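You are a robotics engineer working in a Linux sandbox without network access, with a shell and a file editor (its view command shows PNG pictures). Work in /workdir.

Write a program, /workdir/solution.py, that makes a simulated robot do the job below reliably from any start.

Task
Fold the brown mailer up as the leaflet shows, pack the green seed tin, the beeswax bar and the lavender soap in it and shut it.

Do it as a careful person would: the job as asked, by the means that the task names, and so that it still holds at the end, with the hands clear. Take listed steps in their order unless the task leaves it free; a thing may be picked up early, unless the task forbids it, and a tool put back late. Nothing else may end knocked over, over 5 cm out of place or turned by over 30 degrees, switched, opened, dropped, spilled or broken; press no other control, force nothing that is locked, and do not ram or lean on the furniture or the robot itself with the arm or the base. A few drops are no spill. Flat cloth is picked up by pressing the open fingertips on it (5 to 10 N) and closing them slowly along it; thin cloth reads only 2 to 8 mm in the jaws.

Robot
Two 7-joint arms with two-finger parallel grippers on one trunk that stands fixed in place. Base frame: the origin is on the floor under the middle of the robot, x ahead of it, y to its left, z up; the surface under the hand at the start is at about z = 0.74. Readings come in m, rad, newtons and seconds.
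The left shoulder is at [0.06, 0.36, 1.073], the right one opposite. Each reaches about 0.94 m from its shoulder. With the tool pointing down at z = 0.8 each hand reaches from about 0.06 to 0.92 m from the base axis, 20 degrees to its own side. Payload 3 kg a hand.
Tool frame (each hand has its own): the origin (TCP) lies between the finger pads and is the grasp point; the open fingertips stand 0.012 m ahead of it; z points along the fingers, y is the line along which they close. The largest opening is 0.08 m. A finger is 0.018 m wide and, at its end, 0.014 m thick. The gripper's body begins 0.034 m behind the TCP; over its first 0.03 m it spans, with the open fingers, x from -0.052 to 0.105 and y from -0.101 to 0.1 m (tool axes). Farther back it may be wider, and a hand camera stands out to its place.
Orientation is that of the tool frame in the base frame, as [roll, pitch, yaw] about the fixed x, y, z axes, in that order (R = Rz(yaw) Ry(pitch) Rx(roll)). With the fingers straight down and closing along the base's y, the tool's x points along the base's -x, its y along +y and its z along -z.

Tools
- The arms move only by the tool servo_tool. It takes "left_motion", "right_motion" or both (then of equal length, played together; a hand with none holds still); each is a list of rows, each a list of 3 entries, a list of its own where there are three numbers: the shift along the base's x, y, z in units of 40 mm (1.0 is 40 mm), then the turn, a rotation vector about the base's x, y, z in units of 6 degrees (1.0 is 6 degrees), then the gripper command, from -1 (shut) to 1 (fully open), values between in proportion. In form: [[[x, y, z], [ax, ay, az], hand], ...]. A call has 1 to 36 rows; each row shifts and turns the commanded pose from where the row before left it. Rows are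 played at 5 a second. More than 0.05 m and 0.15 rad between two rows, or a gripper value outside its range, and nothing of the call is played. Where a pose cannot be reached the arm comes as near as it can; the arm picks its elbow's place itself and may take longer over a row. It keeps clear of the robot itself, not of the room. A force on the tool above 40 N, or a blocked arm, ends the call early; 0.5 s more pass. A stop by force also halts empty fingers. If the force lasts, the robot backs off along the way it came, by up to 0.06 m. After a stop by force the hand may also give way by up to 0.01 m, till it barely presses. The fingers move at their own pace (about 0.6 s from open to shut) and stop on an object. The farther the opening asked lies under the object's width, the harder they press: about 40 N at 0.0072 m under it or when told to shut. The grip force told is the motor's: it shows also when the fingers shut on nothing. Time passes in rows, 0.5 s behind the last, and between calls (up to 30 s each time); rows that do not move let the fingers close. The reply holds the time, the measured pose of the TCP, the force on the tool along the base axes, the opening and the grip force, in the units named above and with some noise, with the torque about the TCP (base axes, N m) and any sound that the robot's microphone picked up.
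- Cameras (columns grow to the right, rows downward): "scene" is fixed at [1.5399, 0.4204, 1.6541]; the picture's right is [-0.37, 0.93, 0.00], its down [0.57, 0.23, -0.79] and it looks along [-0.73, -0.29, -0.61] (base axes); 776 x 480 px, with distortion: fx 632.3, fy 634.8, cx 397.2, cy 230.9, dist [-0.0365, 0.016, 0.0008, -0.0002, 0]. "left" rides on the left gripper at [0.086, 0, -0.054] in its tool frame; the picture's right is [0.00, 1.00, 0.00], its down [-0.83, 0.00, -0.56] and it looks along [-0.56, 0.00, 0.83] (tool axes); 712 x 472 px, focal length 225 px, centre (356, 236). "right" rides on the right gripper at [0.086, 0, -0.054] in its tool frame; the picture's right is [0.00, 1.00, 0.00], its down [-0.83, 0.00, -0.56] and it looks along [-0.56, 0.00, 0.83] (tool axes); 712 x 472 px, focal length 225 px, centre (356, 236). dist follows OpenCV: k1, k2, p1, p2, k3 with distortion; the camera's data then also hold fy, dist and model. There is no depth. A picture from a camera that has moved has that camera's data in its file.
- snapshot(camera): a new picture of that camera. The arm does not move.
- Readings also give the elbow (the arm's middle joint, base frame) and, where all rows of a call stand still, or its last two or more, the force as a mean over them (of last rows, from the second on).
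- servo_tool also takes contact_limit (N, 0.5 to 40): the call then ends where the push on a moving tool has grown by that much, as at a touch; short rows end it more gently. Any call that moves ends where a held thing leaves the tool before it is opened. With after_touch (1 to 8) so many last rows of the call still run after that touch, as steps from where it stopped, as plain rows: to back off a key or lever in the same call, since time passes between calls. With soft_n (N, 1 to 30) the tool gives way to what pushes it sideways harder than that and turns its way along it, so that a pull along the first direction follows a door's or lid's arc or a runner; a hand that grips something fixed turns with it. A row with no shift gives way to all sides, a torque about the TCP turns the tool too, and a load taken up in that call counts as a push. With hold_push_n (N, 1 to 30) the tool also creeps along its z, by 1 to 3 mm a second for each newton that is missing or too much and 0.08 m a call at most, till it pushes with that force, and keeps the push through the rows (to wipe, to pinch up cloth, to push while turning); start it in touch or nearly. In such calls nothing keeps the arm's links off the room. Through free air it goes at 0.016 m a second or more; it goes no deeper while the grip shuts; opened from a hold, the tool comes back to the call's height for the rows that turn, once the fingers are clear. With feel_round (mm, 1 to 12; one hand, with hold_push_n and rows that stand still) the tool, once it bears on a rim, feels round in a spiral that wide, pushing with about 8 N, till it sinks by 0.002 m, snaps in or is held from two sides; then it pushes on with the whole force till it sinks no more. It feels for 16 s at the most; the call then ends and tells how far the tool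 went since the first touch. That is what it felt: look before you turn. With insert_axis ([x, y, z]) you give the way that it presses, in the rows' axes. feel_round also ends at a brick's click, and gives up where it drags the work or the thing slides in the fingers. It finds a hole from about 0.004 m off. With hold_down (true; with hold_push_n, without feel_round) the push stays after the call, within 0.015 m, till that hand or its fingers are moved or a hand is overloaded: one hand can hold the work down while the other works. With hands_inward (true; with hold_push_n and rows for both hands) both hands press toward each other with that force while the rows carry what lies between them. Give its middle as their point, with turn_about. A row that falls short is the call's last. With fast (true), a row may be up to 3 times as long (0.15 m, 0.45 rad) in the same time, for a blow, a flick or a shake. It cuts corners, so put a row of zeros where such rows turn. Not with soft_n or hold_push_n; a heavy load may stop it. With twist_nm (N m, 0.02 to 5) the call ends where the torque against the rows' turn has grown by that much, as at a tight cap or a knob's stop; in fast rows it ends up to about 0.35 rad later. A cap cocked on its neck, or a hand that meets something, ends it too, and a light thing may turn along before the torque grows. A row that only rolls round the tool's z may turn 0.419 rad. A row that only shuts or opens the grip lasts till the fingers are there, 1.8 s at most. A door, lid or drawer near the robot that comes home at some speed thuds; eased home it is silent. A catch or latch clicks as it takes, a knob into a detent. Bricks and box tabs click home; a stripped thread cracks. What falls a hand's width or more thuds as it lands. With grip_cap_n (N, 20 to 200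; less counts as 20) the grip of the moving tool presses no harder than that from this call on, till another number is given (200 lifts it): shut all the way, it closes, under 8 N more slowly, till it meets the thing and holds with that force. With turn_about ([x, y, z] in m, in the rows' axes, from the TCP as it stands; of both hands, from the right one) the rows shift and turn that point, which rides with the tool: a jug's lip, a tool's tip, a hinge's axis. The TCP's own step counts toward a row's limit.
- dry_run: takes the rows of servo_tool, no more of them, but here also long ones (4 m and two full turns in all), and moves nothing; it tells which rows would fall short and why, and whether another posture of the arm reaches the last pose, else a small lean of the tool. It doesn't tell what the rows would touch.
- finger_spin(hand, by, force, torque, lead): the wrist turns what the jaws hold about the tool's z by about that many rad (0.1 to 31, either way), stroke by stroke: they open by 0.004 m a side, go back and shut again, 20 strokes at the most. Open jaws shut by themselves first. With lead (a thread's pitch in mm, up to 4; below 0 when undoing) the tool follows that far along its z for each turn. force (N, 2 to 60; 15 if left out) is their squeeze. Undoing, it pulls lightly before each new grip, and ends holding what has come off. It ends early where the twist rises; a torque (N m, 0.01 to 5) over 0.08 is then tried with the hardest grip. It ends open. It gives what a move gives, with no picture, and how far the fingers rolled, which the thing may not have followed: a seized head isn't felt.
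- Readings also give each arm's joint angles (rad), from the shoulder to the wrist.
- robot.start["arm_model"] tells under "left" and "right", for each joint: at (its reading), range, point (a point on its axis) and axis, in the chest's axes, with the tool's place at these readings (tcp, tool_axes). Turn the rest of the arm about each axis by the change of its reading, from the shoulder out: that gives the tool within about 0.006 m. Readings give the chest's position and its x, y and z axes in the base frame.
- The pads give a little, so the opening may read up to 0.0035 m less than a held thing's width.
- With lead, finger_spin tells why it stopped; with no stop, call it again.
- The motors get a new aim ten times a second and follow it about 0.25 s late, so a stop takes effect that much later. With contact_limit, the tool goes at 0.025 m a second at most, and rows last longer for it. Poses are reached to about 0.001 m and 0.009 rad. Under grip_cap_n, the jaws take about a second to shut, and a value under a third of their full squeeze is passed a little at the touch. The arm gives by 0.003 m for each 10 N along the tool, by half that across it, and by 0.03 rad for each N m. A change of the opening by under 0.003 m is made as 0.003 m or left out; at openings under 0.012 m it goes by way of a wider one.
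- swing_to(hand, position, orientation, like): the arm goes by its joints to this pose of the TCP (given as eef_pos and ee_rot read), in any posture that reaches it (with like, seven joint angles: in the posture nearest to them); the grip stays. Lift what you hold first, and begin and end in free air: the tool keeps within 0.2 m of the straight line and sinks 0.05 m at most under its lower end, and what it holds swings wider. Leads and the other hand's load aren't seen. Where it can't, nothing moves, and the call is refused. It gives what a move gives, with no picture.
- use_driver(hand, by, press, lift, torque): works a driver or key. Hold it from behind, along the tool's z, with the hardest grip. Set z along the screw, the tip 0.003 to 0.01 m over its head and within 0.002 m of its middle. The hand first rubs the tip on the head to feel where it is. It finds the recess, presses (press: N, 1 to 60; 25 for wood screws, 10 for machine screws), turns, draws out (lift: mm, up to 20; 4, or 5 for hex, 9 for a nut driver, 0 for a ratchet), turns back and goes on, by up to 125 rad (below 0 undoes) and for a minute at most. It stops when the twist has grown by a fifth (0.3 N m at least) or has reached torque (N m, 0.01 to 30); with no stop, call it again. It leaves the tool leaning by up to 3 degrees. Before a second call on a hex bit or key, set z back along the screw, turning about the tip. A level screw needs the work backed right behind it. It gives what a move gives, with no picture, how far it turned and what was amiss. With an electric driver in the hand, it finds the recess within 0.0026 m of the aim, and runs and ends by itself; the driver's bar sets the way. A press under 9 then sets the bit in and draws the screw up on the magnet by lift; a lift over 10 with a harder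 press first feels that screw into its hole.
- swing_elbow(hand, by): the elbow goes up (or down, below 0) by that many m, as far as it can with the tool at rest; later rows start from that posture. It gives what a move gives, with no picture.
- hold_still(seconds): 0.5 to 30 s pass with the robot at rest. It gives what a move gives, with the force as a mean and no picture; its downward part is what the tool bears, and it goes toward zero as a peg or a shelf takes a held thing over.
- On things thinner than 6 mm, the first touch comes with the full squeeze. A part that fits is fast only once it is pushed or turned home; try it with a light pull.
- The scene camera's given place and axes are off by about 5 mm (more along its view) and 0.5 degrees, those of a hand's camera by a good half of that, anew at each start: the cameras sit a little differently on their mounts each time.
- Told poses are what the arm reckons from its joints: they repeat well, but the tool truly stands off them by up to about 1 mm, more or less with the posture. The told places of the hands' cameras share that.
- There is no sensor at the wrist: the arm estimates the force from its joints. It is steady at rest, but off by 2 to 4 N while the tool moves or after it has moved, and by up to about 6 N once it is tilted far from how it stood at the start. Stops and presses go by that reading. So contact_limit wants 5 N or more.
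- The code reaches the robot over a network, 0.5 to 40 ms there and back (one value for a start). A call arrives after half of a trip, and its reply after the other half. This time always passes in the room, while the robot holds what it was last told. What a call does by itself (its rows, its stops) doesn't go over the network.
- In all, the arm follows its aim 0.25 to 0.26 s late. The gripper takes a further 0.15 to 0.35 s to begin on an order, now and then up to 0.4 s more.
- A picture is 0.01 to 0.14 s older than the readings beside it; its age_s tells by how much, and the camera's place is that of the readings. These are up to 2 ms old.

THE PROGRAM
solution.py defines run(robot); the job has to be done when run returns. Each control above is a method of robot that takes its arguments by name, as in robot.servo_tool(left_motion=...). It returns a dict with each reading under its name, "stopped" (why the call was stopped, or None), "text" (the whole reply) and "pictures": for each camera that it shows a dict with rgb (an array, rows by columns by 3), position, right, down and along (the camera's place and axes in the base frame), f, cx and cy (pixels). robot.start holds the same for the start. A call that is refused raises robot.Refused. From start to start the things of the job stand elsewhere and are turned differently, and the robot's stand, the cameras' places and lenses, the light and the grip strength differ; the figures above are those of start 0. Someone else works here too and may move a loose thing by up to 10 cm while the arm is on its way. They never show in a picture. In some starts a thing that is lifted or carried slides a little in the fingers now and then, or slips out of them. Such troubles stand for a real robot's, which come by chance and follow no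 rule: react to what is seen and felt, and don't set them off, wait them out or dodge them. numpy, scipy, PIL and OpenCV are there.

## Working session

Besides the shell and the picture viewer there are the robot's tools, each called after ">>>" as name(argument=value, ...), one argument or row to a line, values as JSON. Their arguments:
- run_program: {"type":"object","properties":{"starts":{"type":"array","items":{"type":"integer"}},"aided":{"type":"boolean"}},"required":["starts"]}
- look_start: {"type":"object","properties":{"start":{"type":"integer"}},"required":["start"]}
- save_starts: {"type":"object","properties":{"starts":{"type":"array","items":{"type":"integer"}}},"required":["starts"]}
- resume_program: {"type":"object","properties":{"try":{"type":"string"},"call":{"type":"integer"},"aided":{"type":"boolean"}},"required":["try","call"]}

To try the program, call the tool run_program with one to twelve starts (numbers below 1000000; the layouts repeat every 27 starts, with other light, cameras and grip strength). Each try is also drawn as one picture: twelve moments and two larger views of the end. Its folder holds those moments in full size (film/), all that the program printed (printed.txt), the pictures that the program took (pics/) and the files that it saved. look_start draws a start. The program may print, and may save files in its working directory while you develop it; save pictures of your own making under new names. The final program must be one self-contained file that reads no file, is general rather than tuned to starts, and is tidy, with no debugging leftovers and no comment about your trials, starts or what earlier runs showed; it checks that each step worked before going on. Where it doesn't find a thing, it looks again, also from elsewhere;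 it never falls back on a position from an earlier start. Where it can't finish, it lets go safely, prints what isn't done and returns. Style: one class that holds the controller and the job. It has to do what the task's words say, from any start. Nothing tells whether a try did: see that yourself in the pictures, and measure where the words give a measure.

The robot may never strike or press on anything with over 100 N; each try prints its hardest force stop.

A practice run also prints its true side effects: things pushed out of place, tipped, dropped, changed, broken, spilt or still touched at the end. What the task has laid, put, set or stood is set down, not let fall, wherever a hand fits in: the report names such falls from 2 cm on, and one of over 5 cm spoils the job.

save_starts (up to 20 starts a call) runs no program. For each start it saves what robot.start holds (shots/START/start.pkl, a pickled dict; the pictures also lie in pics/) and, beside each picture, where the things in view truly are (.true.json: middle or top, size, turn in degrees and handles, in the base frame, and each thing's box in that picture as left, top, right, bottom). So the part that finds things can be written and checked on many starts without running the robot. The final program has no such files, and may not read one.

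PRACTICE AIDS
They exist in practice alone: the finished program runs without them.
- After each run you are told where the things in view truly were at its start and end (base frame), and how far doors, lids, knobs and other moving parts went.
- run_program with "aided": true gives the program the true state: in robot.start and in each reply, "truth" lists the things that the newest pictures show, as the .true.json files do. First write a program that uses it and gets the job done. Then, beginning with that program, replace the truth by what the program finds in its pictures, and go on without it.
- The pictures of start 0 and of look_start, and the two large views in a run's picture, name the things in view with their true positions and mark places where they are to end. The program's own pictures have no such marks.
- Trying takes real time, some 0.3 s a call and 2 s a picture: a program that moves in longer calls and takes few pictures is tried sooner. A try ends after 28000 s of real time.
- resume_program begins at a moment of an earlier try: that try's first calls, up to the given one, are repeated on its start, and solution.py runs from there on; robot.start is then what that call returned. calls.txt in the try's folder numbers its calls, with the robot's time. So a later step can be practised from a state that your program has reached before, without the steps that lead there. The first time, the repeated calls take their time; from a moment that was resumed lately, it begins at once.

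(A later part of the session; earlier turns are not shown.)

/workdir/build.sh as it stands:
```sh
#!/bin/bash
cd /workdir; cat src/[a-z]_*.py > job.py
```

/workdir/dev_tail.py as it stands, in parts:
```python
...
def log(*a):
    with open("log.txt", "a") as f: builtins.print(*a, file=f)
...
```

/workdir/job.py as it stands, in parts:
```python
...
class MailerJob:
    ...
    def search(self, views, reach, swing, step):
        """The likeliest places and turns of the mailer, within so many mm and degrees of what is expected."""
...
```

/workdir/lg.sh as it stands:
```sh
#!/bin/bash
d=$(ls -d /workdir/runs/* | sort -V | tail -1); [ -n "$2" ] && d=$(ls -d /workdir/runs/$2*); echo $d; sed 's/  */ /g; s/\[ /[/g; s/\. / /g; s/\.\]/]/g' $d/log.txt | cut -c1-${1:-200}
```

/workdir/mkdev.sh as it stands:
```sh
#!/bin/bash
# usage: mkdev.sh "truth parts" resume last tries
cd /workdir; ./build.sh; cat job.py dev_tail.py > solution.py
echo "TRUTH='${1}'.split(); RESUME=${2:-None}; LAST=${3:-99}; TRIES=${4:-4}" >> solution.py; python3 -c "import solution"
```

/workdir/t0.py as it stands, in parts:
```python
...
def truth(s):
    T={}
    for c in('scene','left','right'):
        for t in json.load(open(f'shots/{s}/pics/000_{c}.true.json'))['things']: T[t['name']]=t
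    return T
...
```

```bash
cd /workdir && ./lg.sh 250 092_start55 | grep -v "recover\|LOOK\|take_hold\|park" | awk '/step 8/{p=1} p' | sed 's/<tried:[0-9]*//; s/grip:452<grip:[0-9]*</G /' | cut -c1-175 | awk 'NR<16 || /^TROU/{n=0} {n++} n<26' | head -90
```

```text
== step 8 locking the left wall at call 310
 12 664s travel:525<roll_side:1663 l [-200.7 -92 434.9] e[-0.4 -0.4 -0.2] F[0.3 -3.2 -0.7] g0.0 
 13 669s travel:528<roll_side:1663 l [-185.9 -0.1 443.2] e F[4.3 -4.7 0 ] g0.0 
 14 671s travel:535<roll_side:1663 l [-186 -0 122.1] e[-0 -0 -1] F[2.4 -4.7 -0.4] g54.0 
 15 672s roll_side:1664 l [-186.4 -0 62.6] e[-0.5 -0 -0.5] F[2.8 -5.5 -0.7] g54.0 
 16 678s roll_side:1665 l [-74 0.9 57.2] e[-0.4 0.9 -0.3] F[1.3 -3.6 -0.9] g54.0 low=86 
 17 680s roll_side:1666 l [-70.9 1.1 53.3] e[-0.8 1.1 -0.3] F[0.4 -3.5 -1.6] g54.0 bw=83 lwt=61 liw=40 
 18 682s insist:1698<roll_side:1668 l [-71.1 1.5 40.6] e[-0.5 1.5 -0.1] F[-0.3 -2 2.1] g54.0 lwt=72 liw=46 
 19 683s G roll_side:1669 l [-71.2 1.4 40.6] e[-0.6 1.4 -0.1] F[-0.4 -2 1.4] g51.2 
 20 684s insist:1698<roll_side:1668 l [-76.1 1 29.7] e[-0.6 1 -0.3] F[3 -1.9 1.5] g51.2 liw=62 [o86.0 t71.5 i62.1 x45.20 z26.05] 
 21 685s G roll_side:1669 l [-76 1.1 30.1] e[-0.5 1.1 0.1] F[2.7 -1.5 0.6] g42.3 lwt=76 [o86.7 t75.5 i60.9 x46.70 z22.98] 
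 22 686s insist:1698<roll_side:1668 l [-80.2 1.3 24 ] e[0.3 1.3 0 ] F[2.4 -1.9 1.9] g42.3 low=88 lwt=81 liw=64 [o87.8 t81.1 i63.7 x52.68 z15.98] 
 23 687s G roll_side:1669 l [-80.9 0.7 24.2] e[-0.4 0.7 0.2] F[3 -1.7 0 ] g32.5 liw=68 [o88.1 t82.2 i67.8 x57.03 z12.75] 
 24 688s insist:1698<roll_side:1668 l [-84.5 0.6 20.8] e[0.5 0.6 -0.2] F[1.8 -3 0.9] g32.5 lwt=88 [o88.6 t87.5 i68.8 x62.64 z8.88] 
 25 689s G roll_side:1669 l [-85.1 0.3 20.9] e[-0.1 0.3 -0.1] F[2.5 -1.4 0.5] g22.7 lwt=89 liw=74 [o88.9 t89.2 i73.6 x68.87 z6.17] 
TROUBLE RuntimeError('tripped at gap 22') grip:2005<roll_side:1669
-- locking the left wall: fw=86 bw=83 lid=-22 rfe=97 rbe=97 lfe=89 lbe=89 low=89 lwt=89 liw=74 x=610 y=70 yaw=-90 tinX=336 tinY=-185 barX=283 barY=-10 soapX=300 soapY=-98 leaf
 28 692s G let_go:478 l [-85 0.9 20.9] e[0.1 0.6 0 ] F[2.1 -1.8 0.6] g38.9 liw=65 
 30 696s G let_go:480 l [-85.7 1 100.5] e[-0.2 0.8 -0.4] F[-0.1 -2 -0.6] g0.0 
 31 697s G let_go:478 r [56.2 -53.8 38.7] e[-0.1 0.6 0.2] F[4.4 1.2 1.4] g18.8 
 33 701s G let_go:480 r [96.4 -59.2 108.1] e[0 0.3 0.6] F[3 -0.1 3.6] g0.0 
 49 724s travel:525<roll_side:1663 l [-199.9 -93 435.2] e[-0.4 0.1 -0.1] F[2.4 -2.3 -1 ] g0.0 
 50 728s travel:528<roll_side:1663 l [-185.9 0.6 443.6] e F[3.4 -5.6 -1.9] g0.0 
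 51 731s travel:535<roll_side:1663 l [-185.4 -0.8 122.6] e[0.5 -0.8 -0.5] F[2.7 -4 -0.2] g53.8 
 52 732s roll_side:1664 l [-186 -0.7 62.3] e[-0.1 -0.7 -0.8] F[1.6 -4.6 -0.1] g53.8 
 53 738s roll_side:1665 l [-73.6 -0.1 57.4] e[0.1 -0.1 -0.1] F[0.7 -2.5 -1 ] g53.8 low=86 
 54 740s roll_side:1666 l [-70.1 0.4 53.7] e[-0 0.4 0.1] F[-0.7 -1.9 -0.7] g53.8 lbe=89 low=88 lwt=57 
 55 741s insist:1698<roll_side:1668 l [-71.5 0.5 40.9] e[-0.9 0.5 0.2] F[1.3 -1.5 0.5] g53.8 low=85 lwt=69 liw=49 
 56 742s G roll_side:1669 l [-71.2 -0.3 41.1] e[-0.6 -0.3 0.4] F[1.1 -0.2 -0.3] g51.0 low=87 
 57 744s insist:1698<roll_side:1668 l [-75.6 -0 30.5] e[-0.1 -0 0.5] F[3.3 -1.6 0.7] g51.0 liw=62 [o86.0 t70.2 i62.3 x44.55 z27.03] 
 58 745s G roll_side:1669 l [-75.8 0.1 30.2] e[-0.3 0.1 0.2] F[1.6 -1.3 -0.2] g42.3 lwt=75 [o87.0 t75.1 i61.4 x46.68 z22.72] 
 59 746s insist:1698<roll_side:1668 l [-80.4 -0.1 23.8] e[0.1 -0.1 -0.2] F[3.6 -1.6 1.5] g42.0 lwt=80 liw=65 [o88.0 t80.2 i64.7 x52.74 z15.89] 
 60 746s G roll_side:1669 l [-80.2 -0.1 23.9] e[0.3 -0.1 -0.1] F[3.8 -1.8 1.5] g32.2 liw=68 [o88.2 t81.1 i68.5 x56.69 z13.03] 
 61 747s insist:1698<roll_side:1668 l [-85.2 0.1 20.8] e[-0.2 0.1 -0.2] F[2.9 -2.9 1.1] g32.2 low=89 lwt=84 liw=73 [o88.6 t84.2 i72.8 x63.33 z8.98] 
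 62 749s G roll_side:1669 l [-84.8 0.1 20.9] e[0.2 0.1 -0.1] F[2.4 -2.6 0.7] g23.2 liw=78 [o88.8 t84.4 i77.8 x68.32 z6.98] 
 63 750s insist:1698<roll_side:1668 l [-88.5 -0.7 20.5] e[0 -0.7 -0.5] F[5.3 -1.9 -0.1] g23.2 liw=81 [o88.9 t85.0 i80.9 x71.98 z5.80] 
 64 751s G roll_side:1669 l [-88.2 -0.2 20.9] e[0.3 -0.2 -0.1] F[4.3 -1.7 0.2] g16.5 lwt=77 liw=93 [o89.0 t77.3 i92.9 x76.48 z5.72] 
 65 752s insist:1698<roll_side:1671 l [-89.1 -0.1 21.1] e[1.4 -0.1 0.1] F[7 -2.8 -0.5] g16.5 [o89.0 t77.2 i92.9 x76.38 z5.75] 
 66 753s insist:1698<roll_side:1673 l [-88.8 0.7 16.7] e[1.7 0.7 4.7] F[5.5 -3.6 9.4] g17.1 [o89.0 t77.2 i93.0 x76.48 z5.74] 
 67 754s G roll_side:1675 l [-90.6 0.8 16.1] e[-0.1 0.8 4.1] F[0.7 -1.3 7 ] g11.8 lwt=70 liw=106 [o89.6 t70.5 i105.8 x82.97 z5.59] 
TROUBLE RuntimeError('tripped at gap 15') grip:2005<roll_side:1669
-- locking the right wall: fw=88 bw=89 lid=-22 rfe=89 rbe=89 row=89 rwt=76 riw=94 lfe=89 lbe=89 low=90 lwt=92 liw=87 x=610 y=69 yaw=-90 tinX=336 tinY=-185 barX=283 barY=-10 so
 125 839s G let_go:478 r [86.5 -0.8 21.7] e[-0.4 -0.2 0.4] F[0.7 2.7 0.7] g32.2 riw=84 
 127 843s G let_go:480 r [86.8 -1 101.4] e[-0.1 -0.5 0.1] F[2.8 1.7 0.1] g0.0 
 128 844s G let_go:478 l [-57.1 -53.6 36.1] e[-1.2 -0.5 -0.9] F[0.7 -3.6 1.5] g18.8 y=71 
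 130 848s G let_go:480 l [-97.2 -55.9 104.7] e[-0.9 -1 -1.3] F[3.9 -3.3 -3.2] g0.0 
 146 870s travel:528<roll_side:1663 r [186.4 -0.2 123.2] e F[3.6 0.3 0.1] g0.0 
 147 872s travel:535<roll_side:1663 r [185.7 0.2 123 ] e[-0.2 0.2 -0.1] F[5.4 -0.5 -0.3] g53.8 
 148 873s roll_side:1664 r [185.3 0 63.2] e[-0.6 0 0.1] F[2.5 -0.4 1.9] g53.8 
 149 879s roll_side:1665 r [73.7 -0.5 56.9] e[0.1 -0.5 -0.6] F[3.3 -0.3 1.2] g54.0 row=86 
 150 881s roll_side:1666 r [70.7 -0.4 53.6] e[0.6 -0.4 -0 ] F[1.7 1.2 -0.4] g54.0 
 151 882s insist:1698<roll_side:1668 r [71.1 -0.2 41.3] e[0.5 -0.2 0.6] F[2.7 0.3 3 ] g54.0 rwt=63 riw=56 [o84.4 t62.6 i55.5 x38.29 z41.40] 
 152 884s G roll_side:1669 r [70.9 -0.5 41.2] e[0.3 -0.5 0.4] F[2.5 3.2 1.3] g51.0 [o86.6 t62.3 i55.6 x36.78 z39.57] 
 153 885s insist:1698<roll_side:1668 r [75.4 -1.2 31 ] e[-0.1 -1.2 1 ] F[1.9 0.7 4 ] g51.0 rwt=64 riw=69 [o84.4 t64.3 i68.9 x46.00 z28.40] 
 154 886s G roll_side:1669 r [75.7 -0.8 30.2] e[0.2 -0.8 0.2] F[2.2 1.3 1.5] g42.0 row=87 rwt=66 riw=70 [o87.1 t66.5 i70.5 x47.40 z23.24] 
 155 887s insist:1698<roll_side:1668 r [80.4 -0.9 23.9] e[-0.1 -0.9 -0.1] F[0.3 -0.6 0.9] g42.0 rwt=70 riw=75 x=608 [o86.8 t70.5 i74.8 x53.68 z17.57] 
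 156 888s G roll_side:1669 r [80.5 -0.8 24 ] e[-0 -0.8 0 ] F[1.6 0.4 0.6] g32.2 rwt=72 riw=78 [o87.4 t72.1 i78.4 x57.90 z14.08] 
 157 889s insist:1698<roll_side:1668 r [84.4 -0.9 20.9] e[-0.6 -0.9 -0.1] F[-0.8 0.7 1 ] g32.2 rwt=75 riw=81 [o88.0 t75.2 i81.3 x63.15 z10.55] 
 158 890s G roll_side:1669 r [85.3 -0.1 21.3] e[0.3 -0.1 0.3] F[0.7 0.4 3.5] g19.9 row=89 rwt=81 riw=84 [o88.8 t81.4 i84.4 x71.94 z6.29] 
 159 891s insist:1698<roll_side:1668 r [88.2 0.1 21 ] e[-0.3 0.1 0 ] F[0.2 2.2 0.9] g23.2 [o88.9 t81.8 i85.3 x73.23 z5.88] 
 160 892s G roll_side:1669 r [88.1 -0.4 21.1] e[-0.4 -0.4 0.1] F[-0.7 -1.3 2.5] g16.2 rwt=77 riw=94 [o89.1 t76.6 i94.0 x76.90 z5.71] 
 161 893s insist:1698<roll_side:1671 r [88.7 -0.6 21.4] e[-1.8 -0.6 0.4] F[-0.8 0.4 1.8] g16.2 y=69 [o89.1 t76.6 i94.0 x76.90 z5.71] 
 162 894s insist:1698<roll_side:1673 r [88.3 0.3 17.1] e[-2.2 0.3 5.1] F[-2 -1.6 8.8] g16.8 [o89.1 t76.6 i94.0 x76.90 z5.71] 
 163 896s G roll_side:1675 r [90.3 0.5 15.7] e[-0.2 0.5 3.7] F[1.8 2.5 8.4] g9.2 rwt=73 riw=107 [o89.9 t73.3 i106.9 x86.90 z5.09] 
 164 896s G roll_side:1675 r [90.2 0.5 15.7] e[-0.3 0.5 3.7] F[2.5 2.2 9.2] g9.2 [o89.9 t73.3 i106.9 x86.90 z5.09] 
```

```bash
cd /workdir && cp -r src bak/src_092 && cat > /tmp/pert.py <<'EOF'
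import re,glob,numpy as np
for f in sorted(glob.glob('/workdir/runs/0[6-9]*/log.txt')):
    pos={}; 
    for l in open(f):
        if l.startswith('--'): continue
        m=re.findall(r'\b(tin|bar|soap)([XY])=(-?\d+)',l)
        if not m: continue
        old={k:tuple(v) for k,v in pos.items()}
        for n,a,v in m: pos.setdefault(n,[0,0])['XY'.index(a)]=int(v)
        g=re.findall(r' g([\d.]+)',l)
        for n in {x[0] for x in m}:
            if n in old:
                d=np.hypot(*np.subtract(pos[n],old[n]))
                if d>22 and not re.search('clear_table:\d+<(tried|logged|attempt)|put_in|set_down|rise',l.split(' [')[0][:60].replace('pick:','PICK').split('PICK')[0] if 'pick:' in l else l) :
                    r=lambda p:min(np.hypot(p[0]-60,p[1]-s) for s in(360,-360))
                    print(f.split('/')[-2],n,old[n],'->',tuple(pos[n]),f"d {d:.0f} reach {r(old[n]):.0f}->{r(pos[n]):.0f} base {np.hypot(*old[n]):.0f}->{np.hypot(*pos[n]):.0f}",l.split()[2][:40])
EOF
python3 /tmp/pert.py 2>/dev/null | head -70
```

```text
074_start0 soap (618, 124) -> (512, 43) d 133 reach 606->552 base 630->514 carry:1270<settle:1236<shut:1664
074_start0 bar (615, 77) -> (559, 41) d 67 reach 623->592 base 620->561 carry:1270<settle:1236<shut:1664
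074_start10 soap (284, 92) -> (277, 149) d 57 reach 349->303 base 299->315 travel:521<pick:1005<clear_table:1046
074_start10 soap (277, 149) -> (216, 149) d 61 reach 303->262 base 315->262 carry:1270<settle:1236<crease_back:1423
074_start12 soap (672, 102) -> (609, 18) d 105 reach 664->647 base 680->609 carry:1270<settle:1236<shut:1664
074_start12 tin (668, 7) -> (704, 16) d 37 reach 703->730 base 668->704 carry:1270<settle:1236<shut:1664
074_start12 bar (669, 55) -> (656, 17) d 40 reach 681->688 base 671->656 carry:1270<settle:1236<shut:1664
074_start15 soap (313, 192) -> (250, 205) d 64 reach 304->245 base 367->323 pick:1008<clear_table:1046<tried:1777
074_start15 soap (597, 241) -> (498, 122) d 155 reach 550->498 base 644->513 carry:1270<settle:1236<shut:1664
074_start15 tin (575, 148) -> (593, 122) d 32 reach 557->584 base 594->605 carry:1270<settle:1236<shut:1664
074_start15 bar (586, 195) -> (545, 122) d 84 reach 551->540 base 618->558 carry:1270<settle:1236<shut:1664
074_start25 soap (344, 84) -> (325, 54) d 36 reach 396->405 base 354->329 carry:1270<settle:1236<crease_back:1423
074_start25 tin (313, 154) -> (254, 77) d 97 reach 326->343 base 349->265 carry:1270<settle:1236<crease_back:1423
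074_start25 soap (586, 356) -> (439, 165) d 241 reach 526->426 base 686->469 carry:1270<settle:1236<shut:1664
074_start25 tin (571, 262) -> (534, 164) d 105 reach 520->513 base 628->559 carry:1270<settle:1236<shut:1664
074_start25 bar (580, 310) -> (485, 166) d 173 reach 522->467 base 658->513 carry:1270<settle:1236<shut:1664
074_start3 soap (616, 133) -> (512, 84) d 115 reach 601->530 base 630->519 carry:1270<settle:1236<shut:1664
074_start3 tin (613, 38) -> (606, 82) d 45 reach 640->613 base 614->612 carry:1270<settle:1236<shut:1664
074_start3 bar (616, 85) -> (559, 85) d 57 reach 620->570 base 622->565 carry:1270<settle:1236<shut:1664
074_start4 soap (668, 96) -> (605, 13) d 104 reach 663->646 base 675->605 carry:1270<settle:1236<shut:1664
074_start4 bar (676, 47) -> (654, 13) d 40 reach 691->688 base 678->654 carry:1270<settle:1236<shut:1664
074_start7 soap (354, 256) -> (273, 266) d 82 reach 312->233 base 437->381 pick:1008<clear_table:1046<tried:1777
074_start7 soap (617, 263) -> (489, 133) d 182 reach 565->485 base 671->507 carry:1270<settle:1236<shut:1664
074_start7 tin (617, 168) -> (584, 132) d 49 reach 589->571 base 639->599 carry:1270<settle:1236<shut:1664
074_start7 bar (616, 215) -> (537, 131) d 115 reach 575->529 base 652->553 carry:1270<settle:1236<shut:1664
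075_start10 bar (308, 171) -> (293, 150) d 26 reach 312->314 base 352->329 push_round:1395<lay_out:1353<tried:1808
075_start10 soap (284, 92) -> (288, 44) d 48 reach 349->390 base 299->291 clear_table:1083<lay_out:1362<tried:1808
075_start10 soap (619, 264) -> (488, 134) d 185 reach 567->484 base 673->506 carry:1301<settle:1268<shut:1697
075_start10 tin (615, 169) -> (583, 133) d 48 reach 587->570 base 638->598 carry:1301<settle:1268<shut:1697
075_start10 bar (616, 218) -> (534, 133) d 118 reach 574->526 base 653->550 carry:1301<settle:1268<shut:1697
075_start28 soap (618, 106) -> (512, 33) d 129 reach 613->558 base 627->513 carry:1301<settle:1268<shut:1697
075_start28 bar (616, 58) -> (560, 32) d 62 reach 633->598 base 619->561 carry:1301<settle:1268<shut:1697
075_start29 soap (607, 156) -> (513, 85) d 118 reach 584->530 base 627->520 carry:1301<settle:1268<shut:1697
075_start29 tin (593, 62) -> (608, 86) d 28 reach 611->613 base 596->614 carry:1301<settle:1268<shut:1697
075_start29 bar (602, 110) -> (559, 87) d 49 reach 597->569 base 612->566 carry:1301<settle:1268<shut:1697
075_start35 soap (619, 237) -> (499, 117) d 170 reach 572->502 base 663->513 carry:1301<settle:1268<shut:1697
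075_start35 tin (616, 141) -> (595, 116) d 33 reach 598->588 base 632->606 carry:1301<settle:1268<shut:1697
075_start35 bar (618, 189) -> (547, 116) d 102 reach 584->545 base 646->559 carry:1301<settle:1268<shut:1697
075_start40 soap (617, 147) -> (511, 88) d 121 reach 596->527 base 634->519 carry:1301<settle:1268<shut:1697
075_start40 tin (613, 52) -> (607, 85) d 34 reach 633->612 base 615->613 carry:1301<settle:1268<shut:1697
075_start40 bar (616, 101) -> (559, 88) d 58 reach 613->568 base 624->566 carry:1301<settle:1268<shut:1697
075_start43 soap (623, 229) -> (500, 123) d 162 reach 578->500 base 664->515 carry:1301<settle:1268<shut:1697
075_start43 tin (620, 135) -> (594, 121) d 30 reach 604->585 base 635->606 carry:1301<settle:1268<shut:1697
075_start43 bar (622, 183) -> (546, 122) d 97 reach 589->541 base 648->559 carry:1301<settle:1268<shut:1697
075_start44 soap (622, 138) -> (513, 92) d 118 reach 604->526 base 637->521 carry:1301<settle:1268<shut:1697
075_start44 tin (606, 43) -> (609, 91) d 48 reach 631->611 base 608->616 carry:1301<settle:1268<shut:1697
075_start44 bar (615, 93) -> (558, 93) d 57 reach 616->565 base 622->566 carry:1301<settle:1268<shut:1697
075_start45 soap (279, 73) -> (303, 162) d 92 reach 361->313 base 288->344 pick:1038<put_in:1141<pack:1128
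075_start45 soap (615, 136) -> (511, 90) d 114 reach 598->526 base 630->519 carry:1301<settle:1268<shut:1697
075_start45 tin (611, 42) -> (606, 87) d 45 reach 636->610 base 612->612 carry:1301<settle:1268<shut:1697
075_start45 bar (615, 90) -> (558, 90) d 57 reach 617->566 base 622->565 carry:1301<settle:1268<shut:1697
075_start46 bar (393, -270) -> (346, -247) d 52 reach 345->308 base 477->425 pick:1038<clear_table:1076<tried:1808
075_start46 soap (616, 164) -> (511, 81) d 134 reach 590->530 base 637->517 carry:1301<settle:1268<shut:1697
075_start46 bar (615, 117) -> (558, 82) d 67 reach 606->570 base 626->564 carry:1301<settle:1268<shut:1697
075_start47 soap (603, 138) -> (513, 93) d 101 reach 587->526 base 619->521 carry:1301<settle:1268<shut:1697
075_start47 tin (600, 43) -> (608, 91) d 49 reach 626->610 base 602->615 carry:1301<settle:1268<shut:1697
075_start47 bar (601, 90) -> (560, 92) d 41 reach 605->567 base 608->568 carry:1301<settle:1268<shut:1697
076_start32 tin (357, -150) -> (304, -77) d 90 reach 364->374 base 387->314 pick:1039<put_in:1150<pack:1137
076_start32 soap (617, 123) -> (511, 78) d 115 reach 605->532 base 629->517 carry:1310<settle:1277<shut:1710
076_start32 tin (618, 28) -> (607, 80) d 53 reach 649->614 base 619->612 carry:1310<settle:1277<shut:1710
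076_start32 bar (617, 78) -> (557, 78) d 60 reach 624->571 base 622->562 carry:1310<settle:1277<shut:1710
076_start33 soap (615, 133) -> (513, 88) d 111 reach 600->528 base 629->520 carry:1310<settle:1277<shut:1710
076_start33 tin (609, 39) -> (607, 86) d 47 reach 636->612 base 610->613 carry:1310<settle:1277<shut:1710
076_start33 bar (614, 85) -> (561, 90) d 53 reach 618->569 base 620->568 carry:1310<settle:1277<shut:1710
076_start36 soap (618, 132) -> (512, 86) d 116 reach 603->529 base 632->519 carry:1310<settle:1277<shut:1710
076_start36 tin (613, 37) -> (607, 83) d 46 reach 640->613 base 614->613 carry:1310<settle:1277<shut:1710
076_start36 bar (616, 85) -> (559, 85) d 57 reach 620->570 base 622->565 carry:1310<settle:1277<shut:1710
076_start36 soap (512, 86) -> (509, 58) d 28 reach 529->541 base 519->512 shut:1718<tried:1821
076_start36 tin (607, 83) -> (605, 58) d 25 reach 613->623 base 613->608 shut:1718<tried:1821
076_start36 bar (559, 85) -> (556, 59) d 26 reach 570->580 base 565->559 shut:1718<tried:1821
```

```bash
cd /workdir && python3 /tmp/pert.py 2>/dev/null | grep -E "pick:|travel:|make_way|park" | sed 's/<tried.*//; s/<logged.*//' | cut -c1-130; cat > /tmp/far.py <<'EOF'
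import sys; sys.path.insert(0,'/workdir')
from t0 import truth
import numpy as np
o=[]
for n in range(27):
    T=truth(n)
    for k in ("green seed tin","beeswax bar","lavender soap"):
        p=np.array(T[k]['centre'][:2])*1000; o.append((round(min(np.hypot(p[0]-60,p[1]-s) for s in(360,-360))),round(np.hypot(*p)),n,k.split()[-1]))
print(sorted(o)[::-1][:20])
EOF
python3 /tmp/far.py
```

```text
074_start10 soap (284, 92) -> (277, 149) d 57 reach 349->303 base 299->315 travel:521<pick:1005<clear_table:1046
074_start15 soap (313, 192) -> (250, 205) d 64 reach 304->245 base 367->323 pick:1008<clear_table:1046
074_start7 soap (354, 256) -> (273, 266) d 82 reach 312->233 base 437->381 pick:1008<clear_table:1046
075_start45 soap (279, 73) -> (303, 162) d 92 reach 361->313 base 288->344 pick:1038<put_in:1141<pack:1128
075_start46 bar (393, -270) -> (346, -247) d 52 reach 345->308 base 477->425 pick:1038<clear_table:1076
076_start32 tin (357, -150) -> (304, -77) d 90 reach 364->374 base 387->314 pick:1039<put_in:1150<pack:1137
076_start51 bar (296, -83) -> (251, -57) d 52 reach 364->358 base 307->257 pick:1039<put_in:1150<pack:1137
076_start52 soap (344, 261) -> (351, 303) d 43 reach 301->297 base 432->464 travel:520<pick:1036<clear_table:1084
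076_start52 soap (351, 303) -> (357, 334) d 32 reach 297->298 base 464->489 travel:528<pick:1036<clear_table:1084
077_start58 bar (770, 392) -> (841, 361) d 77 reach 711->781 base 864->915 travel:525<push_round:1424<lay_out:1379
077_start59 soap (296, -47) -> (288, 25) d 72 reach 392->405 base 300->289 pick:1053<put_in:1165<pack:1152
086_start0 tin (896, -129) -> (907, -38) d 92 reach 867->906 base 905->908 pick:1055<clear_table:1100
087_start40 tin (818, 54) -> (849, -7) d 68 reach 817->864 base 820->849 pick:1055<clear_table:1100
091_start66 soap (618, -24) -> (587, -115) d 96 reach 651->581 base 618->598 pick:1056<clear_table:1101
[(885, 928, 25, 'tin'), (885, 875, 19, 'bar'), (884, 956, 7, 'tin'), (884, 920, 20, 'bar'), (882, 916, 6, 'bar'), (880, 896, 14, 'bar'), (879, 947, 15, 'tin'), (878, 960, 16, 'bar'), (875, 913, 10, 'bar'), (874, 866, 24, 'bar'), (874, 857, 9, 'bar'), (871, 908, 23, 'bar'), (871, 873, 26, 'tin'), (867, 905, 0, 'tin'), (867, 854, 18, 'tin'), (865, 896, 5, 'bar'), (864, 907, 11, 'bar'), (864, 851, 10, 'tin'), (862, 847, 21, 'tin'), (861, 874, 14, 'tin')]
```

```bash
cd /workdir && ./lg.sh 200 086_start0 | awk '/tinY=-38|tinX=907/{p=1} p' | head -32 | sed 's/<tried:[0-9]*//' | cut -c1-190; grep -c . runs/086_start0/log.txt; cat runs/086_start0/printed.txt | head
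```

```text
 46 64s pick:1055<clear_table:1100 r [-270.4 90.1 33.9] e[-0.3 0.1 0.5] F[-1.5 2.3 1.9] g65.4 tinX=907 tinY=-38 
 49 SEEK green seed tin [906.7 -37.4 0 ] 4 ERR [-0.3 0.6 0 ] -1 t0
 49 GOOD green seed tin [906.7 -37.4 0 ] 4 moved 92.9 ERR [-0.3 0.6 0 ] -1 t0
 50 66s rise:449<pick:1065<clear_table:1100 r [-269.6 90 103.2] e[0.5 0 -0.2] F[-0.3 2.9 1.1] g65.4 
 51 GOOD green seed tin [906.9 -37.2 0 ] 4 moved 0.4 ERR [-0.1 0.8 0 ] -1 t0
 52 68s travel:527<pick:1052<clear_table:1100 r [-257.5 0.7 79.5] e F[-0.3 2.3 0.8] g65.4 
 53 70s travel:534<pick:1052<clear_table:1100 r [-256.6 0.9 79.3] e[0.2 0.6 -0.1] F[0.7 3.1 0.2] g71.4 
 54 GOOD green seed tin [906.5 -38.2 0 ] 5 moved 1.4 ERR [-0.5 -0.2 0 ] 0 t0
 55 72s pick:1055<clear_table:1100 r [-256 0.4 32.8] e[0.4 -1 -0.6] F[-0.1 1.9 0.5] g71.4 
 56 GOOD green seed tin [906.6 -38.3 0 ] 5 moved 0.2 ERR [-0.4 -0.3 0 ] -0 t0
 57 73s pick:1056<clear_table:1100 r [-256.1 1 10.4] e[0.5 -0.4 1 ] F[-1 2.4 1.7] g71.4 
 58 GOOD green seed tin [906.6 -38.7 0 ] 5 moved 0.4 ERR [-0.4 -0.7 0 ] -0 t0
 59 75s grip:452<grip:1993<pick:1058 r [-256.1 1.3 9.9] e[0.5 -0.1 0.5] F[-1.2 2.3 1.7] g42.4 tinX=912 tinY=-32 
 60 76s pick:1059<clear_table:1100 r [-255.7 0.7 21.5] e[0.9 -0.8 0.1] F[-0.9 3.7 0.4] g42.4 
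 61 82s clear_table:1107 r [-24.6 41.1 23 ] e[0.1 0.5 0.6] F[-0.1 2.6 0.7] g42.4 tinX=678 tinY=-48 
 62 83s set_down:1081<clear_table:1108 r [-24.7 41 12.5] e[0 0.4 5.5] F[-1.2 3 1.9] g42.6 STOP stopped in row 4 (right hand): the force on the tool changed by as much as was asked; the comm
 63 84s grip:452<grip:1993<set_down:1083 r [-24.7 41.1 12.5] e[-0 0.1 0 ] F[-1.5 2.6 1.3] g58.5 
 64 86s rise:449<set_down:1084<clear_table:1108 r [-24.7 41 71.5] e[0 0 -1] F[-0.1 2.2 -0.2] g58.5 
 67 SEEK green seed tin [677.7 -48.1 0 ] 19 ERR [-0.3 0.9 -3 ] 0 t0
 67 GOOD green seed tin [677.7 -48.1 0 ] 19 moved 16.1 ERR [-0.3 0.9 -3 ] 0 t0
 68 88s travel:524<pick:1052<clear_table:1100 r [-24.7 41.1 133.1] e[-0 0.2 0.6] F[-1.2 2.2 1 ] g58.5 
 69 90s travel:527<pick:1052<clear_table:1100 r [-42.5 32.8 76.6] e F[0.7 -0.3 0.8] g58.5 
 70 91s travel:534<pick:1052<clear_table:1100 r [-42.9 31.5 76.2] e[-0.5 -1 -0.2] F[0.3 -0.2 0.8] g65.5 
 71 GOOD green seed tin [676.2 -49.1 0 ] 19 moved 2.0 ERR [-1.8 -0.1 -3 ] -0 t0
 72 93s pick:1055<clear_table:1100 r [-41.1 33.2 30.6] e[-0.2 -0.4 0.2] F[-0.7 0.8 0.7] g65.5 
 73 GOOD green seed tin [675.3 -49.4 0 ] 19 moved 1.0 ERR [-2.7 -0.4 -3 ] -0 t0
 74 94s pick:1056<clear_table:1100 r [-40.3 33.5 6.4] e[-0.1 -0.5 0 ] F[-0.1 -0.3 1.2] g65.5 
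 75 GOOD green seed tin [675 -50 0] 17 moved 1.4 ERR [-3 -1 -3] -2 t0
 76 96s grip:452<grip:1993<pick:1058 r [-40.2 33.5 6.3] e[-0 -0.5 -0.1] F[0.1 -0.3 1.2] g42.6 
 77 97s pick:1059<clear_table:1100 r [-40.1 33.9 18.5] e[0.1 -0.1 0.1] F[0.1 0.2 0.7] g42.6 
 78 102s clear_table:1107 r [340.7 80.4 15.7] e[0.3 -0.5 -0.7] F[0.8 -0.3 0.1] g42.6 tinX=295 tinY=-57 
 79 104s set_down:1081<clear_table:1108 r [340.7 80.4 4.2] e[0.3 -0.5 0.2] F[0 0.6 1.2] g42.6 
526
locking the left wall: tripped at gap 42
locking the right wall: tripped at gap 15
locking the right wall: the right hand is held back
locking the right wall: the right hand is held back
Not done: locking the right wall, folding the right wing, folding the left wing, folding the tuck flap, packing the green seed tin, packing the beeswax bar, packing the lavender soap, shutting the lid
```

```bash
cd /workdir && ./mkdev.sh "" None 99 6 && cp job.py bak/job_093.py
```

```text
(no output)
```

>>> run_program(
  starts=[200,201,202,203,204,205,206,207,208,209,210,211],
  aided=true,
)

```text
start 200: the program ran to its end; ended at 1161 s after 701 calls; force stops 0; side effects: none; picture: runs/093_start200/film.png
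truly, at the start (base frame, m): brown mailer middle [0.576, 0.144, 0.741], turned 179.0 degrees; green seed tin middle [0.823, -0.004, 0.748], turned -89.0 degrees; brown mailer inside top [0.576, 0.14, 0.743], turned 179.0 degrees; beeswax bar middle [0.896, 0.141, 0.748], turned 151.0 degrees; lavender soap middle [0.303, 0.074, 0.749], turned 75.0 degrees; mailer leaflet middle [0.539, -0.228, 0.873], turned 173.0 degrees; brown mailer tuck flap middle [0.572, -0.091, 0.741], turned to -0.0 degrees (shut 90.0, open 0.0); brown mailer front wall middle [0.577, 0.224, 0.741], turned to 0.0 degrees (shut 90.0, open 0.0); brown mailer right front ear middle [0.465, 0.225, 0.741], turned to -0.0 degrees (shut 90.0, open 0.0); brown mailer lid middle [0.573, -0.015, 0.741], turned to -0.0 degrees (shut 90.0, open 0.0); brown mailer right lid wing middle [0.47, -0.014, 0.741], turned to 0.0 degrees (shut 90.0, open 0.0); brown mailer left lid wing middle [0.676, -0.017, 0.741], turned to 0.0 degrees (shut 90.0, open 0.0); brown mailer left front ear middle [0.69, 0.221, 0.741], turned to -0.0 degrees (shut 90.0, open 0.0); brown mailer right outer wall middle [0.453, 0.146, 0.741], turned to -0.0 degrees (shut 90.0, open 0.0); brown mailer right wall top middle [0.421, 0.146, 0.741], turned to -0.0 degrees (shut 90.0, open 0.0); brown mailer back wall middle [0.575, 0.063, 0.741], turned to -0.0 degrees (shut 90.0, open 0.0)
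truly, at the end (base frame, m): brown mailer middle [0.562, 0.118, 0.741], turned 0.0 degrees; mailer leaflet middle [0.539, -0.228, 0.873], turned 173.0 degrees; brown mailer left wall top middle [0.472, 0.119, 0.8], turned to 90.4 degrees (shut 90.0, open 0.0); brown mailer back wall middle [0.562, 0.17, 0.771], turned to 90.6 degrees (shut 90.0, open 0.0); brown mailer lid middle [0.562, 0.119, 0.798], turned to 91.5 degrees (shut 90.0, open 0.0); brown mailer front wall middle [0.562, 0.067, 0.77], turned to 89.3 degrees (shut 90.0, open 0.0); brown mailer tuck flap middle [0.562, 0.07, 0.77], turned to 88.0 degrees (shut 90.0, open 0.0); brown mailer left inner wall middle [0.476, 0.119, 0.771], turned to 88.9 degrees (shut 90.0, open 0.0); brown mailer left outer wall middle [0.469, 0.119, 0.771], turned to 89.5 degrees (shut 90.0, open 0.0); brown mailer right wall top middle [0.653, 0.118, 0.8], turned to 89.4 degrees (shut 90.0, open 0.0); brown mailer right lid wing middle [0.643, 0.12, 0.777], turned to 94.0 degrees (shut 90.0, open 0.0); brown mailer right inner wall middle [0.649, 0.118, 0.771], turned to 89.9 degrees (shut 90.0, open 0.0); brown mailer right outer wall middle [0.656, 0.118, 0.771], turned to 89.5 degrees (shut 90.0, open 0.0)
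truly, parts that move: brown mailer tuck flap turns from 90 (shut) to 0 (open) degrees: -0 at the start, -2.3 to 115.3 on the way, 88 at the end; brown mailer front wall turns from 90 (shut) to 0 (open) degrees: 0 at the start, 0 to 144.7 on the way, 89.3 at the end; brown mailer right front ear turns from 90 (shut) to 0 (open) degrees: -0 at the start, -18.6 to 163.2 on the way, 89.4 at the end; brown mailer lid turns from 90 (shut) to 0 (open) degrees: -0 at the start, -44.8 to 91.5 on the way, 91.5 at the end; brown mailer right lid wing turns from 90 (shut) to 0 (open) degrees: 0 at the start, -1.2 to 158 on the way, 94 at the end; brown mailer left lid wing turns from 90 (shut) to 0 (open) degrees: 0 at the start, 0 to 158.4 on the way, 94.4 at the end; brown mailer left front ear turns from 90 (shut) to 0 (open) degrees: -0 at the start, -18.6 to 161.6 on the way, 89.5 at the end; brown mailer right outer wall turns from 90 (shut) to 0 (open) degrees: -0 at the start, -0 to 90.6 on the way, 89.5 at the end
The mailer is folded, packed and shut.

start 201: the program ran to its end; ended at 1055 s after 614 calls; force stops 0; side effects: none; picture: runs/093_start201/film.png
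truly, at the start (base frame, m): brown mailer middle [0.65, 0.282, 0.741], turned -72.0 degrees; green seed tin middle [0.644, 0.582, 0.748], turned 119.0 degrees; brown mailer inside top [0.654, 0.283, 0.743], turned -72.0 degrees; beeswax bar middle [0.755, 0.548, 0.748], turned 91.0 degrees; lavender soap middle [0.618, -0.024, 0.749], turned 4.0 degrees; brown mailer right front ear middle [0.61, 0.15, 0.741], turned to -0.0 degrees (shut 90.0, open 0.0); brown mailer right inner wall middle [0.708, 0.105, 0.741], turned to -0.0 degrees (shut 90.0, open 0.0); brown mailer right wall top middle [0.698, 0.135, 0.741], turned to -0.0 degrees (shut 90.0, open 0.0); brown mailer right outer wall middle [0.688, 0.165, 0.741], turned to -0.0 degrees (shut 90.0, open 0.0); brown mailer front wall middle [0.574, 0.257, 0.741], turned to 0.0 degrees (shut 90.0, open 0.0); brown mailer right back ear middle [0.76, 0.199, 0.741], turned to 0.0 degrees (shut 90.0, open 0.0); brown mailer left front ear middle [0.54, 0.364, 0.741], turned to -0.0 degrees (shut 90.0, open 0.0); brown mailer left inner wall middle [0.592, 0.459, 0.741], turned to -0.0 degrees (shut 90.0, open 0.0); brown mailer left wall top middle [0.602, 0.429, 0.741], turned to -0.0 degrees (shut 90.0, open 0.0); brown mailer left outer wall middle [0.612, 0.398, 0.741], turned to -0.0 degrees (shut 90.0, open 0.0); brass wing nut middle [0.628, 0.685, 0.764], turned -90.0 degrees
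truly, at the end (base frame, m): brown mailer left wall top middle [0.566, 0.014, 0.8], turned to 90.1 degrees (shut 90.0, open 0.0); brown mailer left lid wing middle [0.576, 0.015, 0.776], turned to 94.6 degrees (shut 90.0, open 0.0); brown mailer back wall middle [0.656, 0.065, 0.771], turned to 90.9 degrees (shut 90.0, open 0.0); brown mailer left outer wall middle [0.563, 0.014, 0.771], turned to 89.5 degrees (shut 90.0, open 0.0); brown mailer lid middle [0.656, 0.015, 0.797], turned to 91.5 degrees (shut 90.0, open 0.0); brown mailer front wall middle [0.656, -0.038, 0.77], turned to 89.4 degrees (shut 90.0, open 0.0); brown mailer right wall top middle [0.747, 0.014, 0.8], turned to 89.0 degrees (shut 90.0, open 0.0); brown mailer right inner wall middle [0.743, 0.014, 0.771], turned to 90.3 degrees (shut 90.0, open 0.0); brown mailer right outer wall middle [0.75, 0.014, 0.771], turned to 89.5 degrees (shut 90.0, open 0.0)
truly, parts that move: brown mailer right front ear turns from 90 (shut) to 0 (open) degrees: -0 at the start, -19.6 to 163 on the way, 89.4 at the end; brown mailer right inner wall turns from 90 (shut) to 0 (open) degrees: -0 at the start, -0 to 108.2 on the way, 90.3 at the end; brown mailer right wall top turns from 90 (shut) to 0 (open) degrees: -0 at the start, -0 to 99 on the way, 89 at the end; brown mailer right outer wall turns from 90 (shut) to 0 (open) degrees: -0 at the start, -0 to 90.7 on the way, 89.5 at the end; brown mailer front wall turns from 90 (shut) to 0 (open) degrees: 0 at the start, 0 to 145.1 on the way, 89.4 at the end; brown mailer right back ear turns from 90 (shut) to 0 (open) degrees: 0 at the start, -32.4 to 165.3 on the way, 89.5 at the end; brown mailer left front ear turns from 90 (shut) to 0 (open) degrees: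 -0 at the start, -19.6 to 162.5 on the way, 89.4 at the end; brown mailer left inner wall turns from 90 (shut) to 0 (open) degrees: -0 at the start, -0.3 to 103.8 on the way, 89.1 at the end
The mailer is folded, packed and shut.

start 202: the program ran to its end; ended at 1085 s after 645 calls; force stops 1, the hardest at 40 N; side effects: none; picture: runs/093_start202/film.png
truly, at the start (base frame, m): brown mailer middle [0.588, 0.027, 0.741], turned -146.0 degrees; green seed tin middle [0.818, 0.054, 0.748], turned -135.0 degrees; brown mailer inside top [0.59, 0.023, 0.743], turned -146.0 degrees; beeswax bar middle [0.87, -0.088, 0.748], turned -5.0 degrees; lavender soap middle [0.343, 0.036, 0.749], turned -20.0 degrees; mailer leaflet middle [0.641, -0.344, 0.873], turned -175.0 degrees; brown mailer right lid wing middle [0.591, -0.163, 0.741], turned to 0.0 degrees (shut 90.0, open 0.0); brown mailer tuck flap middle [0.719, -0.168, 0.741], turned to -0.0 degrees (shut 90.0, open 0.0); brown mailer right back ear middle [0.539, -0.102, 0.741], turned to 0.0 degrees (shut 90.0, open 0.0); brown mailer lid middle [0.677, -0.106, 0.741], turned to -0.0 degrees (shut 90.0, open 0.0); brown mailer back wall middle [0.633, -0.04, 0.741], turned to -0.0 degrees (shut 90.0, open 0.0); brown mailer right outer wall middle [0.486, -0.041, 0.741], turned to -0.0 degrees (shut 90.0, open 0.0); brown mailer right wall top middle [0.459, -0.059, 0.741], turned to -0.0 degrees (shut 90.0, open 0.0); brown mailer right inner wall middle [0.433, -0.077, 0.741], turned to -0.0 degrees (shut 90.0, open 0.0); brown mailer left lid wing middle [0.763, -0.049, 0.741], turned to 0.0 degrees (shut 90.0, open 0.0); brown mailer front wall middle [0.544, 0.093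, 0.741], turned to 0.0 degrees (shut 90.0, open 0.0)
truly, at the end (base frame, m): brown mailer middle [0.559, 0.085, 0.741], turned -1.0 degrees; brown mailer left wall top middle [0.469, 0.086, 0.8], turned to 90.0 degrees (shut 90.0, open 0.0); brown mailer back wall middle [0.56, 0.136, 0.771], turned to 90.6 degrees (shut 90.0, open 0.0); brown mailer lid middle [0.559, 0.086, 0.798], turned to 91.5 degrees (shut 90.0, open 0.0); brown mailer front wall middle [0.559, 0.033, 0.77], turned to 89.2 degrees (shut 90.0, open 0.0); brown mailer tuck flap middle [0.559, 0.037, 0.77], turned to 88.0 degrees (shut 90.0, open 0.0); mailer leaflet middle [0.641, -0.344, 0.873], turned -175.0 degrees; brown mailer left inner wall middle [0.473, 0.086, 0.771], turned to 89.3 degrees (shut 90.0, open 0.0); brown mailer left outer wall middle [0.466, 0.086, 0.771], turned to 89.5 degrees (shut 90.0, open 0.0); brown mailer right wall top middle [0.65, 0.084, 0.8], turned to 90.4 degrees (shut 90.0, open 0.0); brown mailer right lid wing middle [0.641, 0.086, 0.777], turned to 90.9 degrees (shut 90.0, open 0.0); brown mailer right inner wall middle [0.646, 0.084, 0.771], turned to 88.9 degrees (shut 90.0, open 0.0); brown mailer right outer wall middle [0.653, 0.084, 0.771], turned to 89.5 degrees (shut 90.0, open 0.0)
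truly, parts that move: brown mailer right lid wing turns from 90 (shut) to 0 (open) degrees: 0 at the start, -0.9 to 153.8 on the way, 90.9 at the end; brown mailer tuck flap turns from 90 (shut) to 0 (open) degrees: -0 at the start, -2.3 to 117 on the way, 88 at the end; brown mailer right back ear turns from 90 (shut) to 0 (open) degrees: 0 at the start, -49.5 to 161.9 on the way, 89.5 at the end; brown mailer lid turns from 90 (shut) to 0 (open) degrees: -0 at the start, -49.3 to 91.5 on the way, 91.5 at the end; brown mailer back wall turns from 90 (shut) to 0 (open) degrees: -0 at the start, -0 to 153.7 on the way, 90.6 at the end; brown mailer right outer wall turns from 90 (shut) to 0 (open) degrees: -0 at the start, -0 to 90.6 on the way, 89.5 at the end; brown mailer right wall top turns from 90 (shut) to 0 (open) degrees: -0 at the start, -0 to 98.9 on the way, 90.4 at the end; brown mailer right inner wall turns from 90 (shut) to 0 (open) degrees: -0 at the start, -0 to 99.4 on the way, 88.9 at the end
The mailer is folded, packed and shut.

start 203: the program ran to its end; ended at 1103 s after 652 calls; force stops 0; side effects: none; picture: runs/093_start203/film.png
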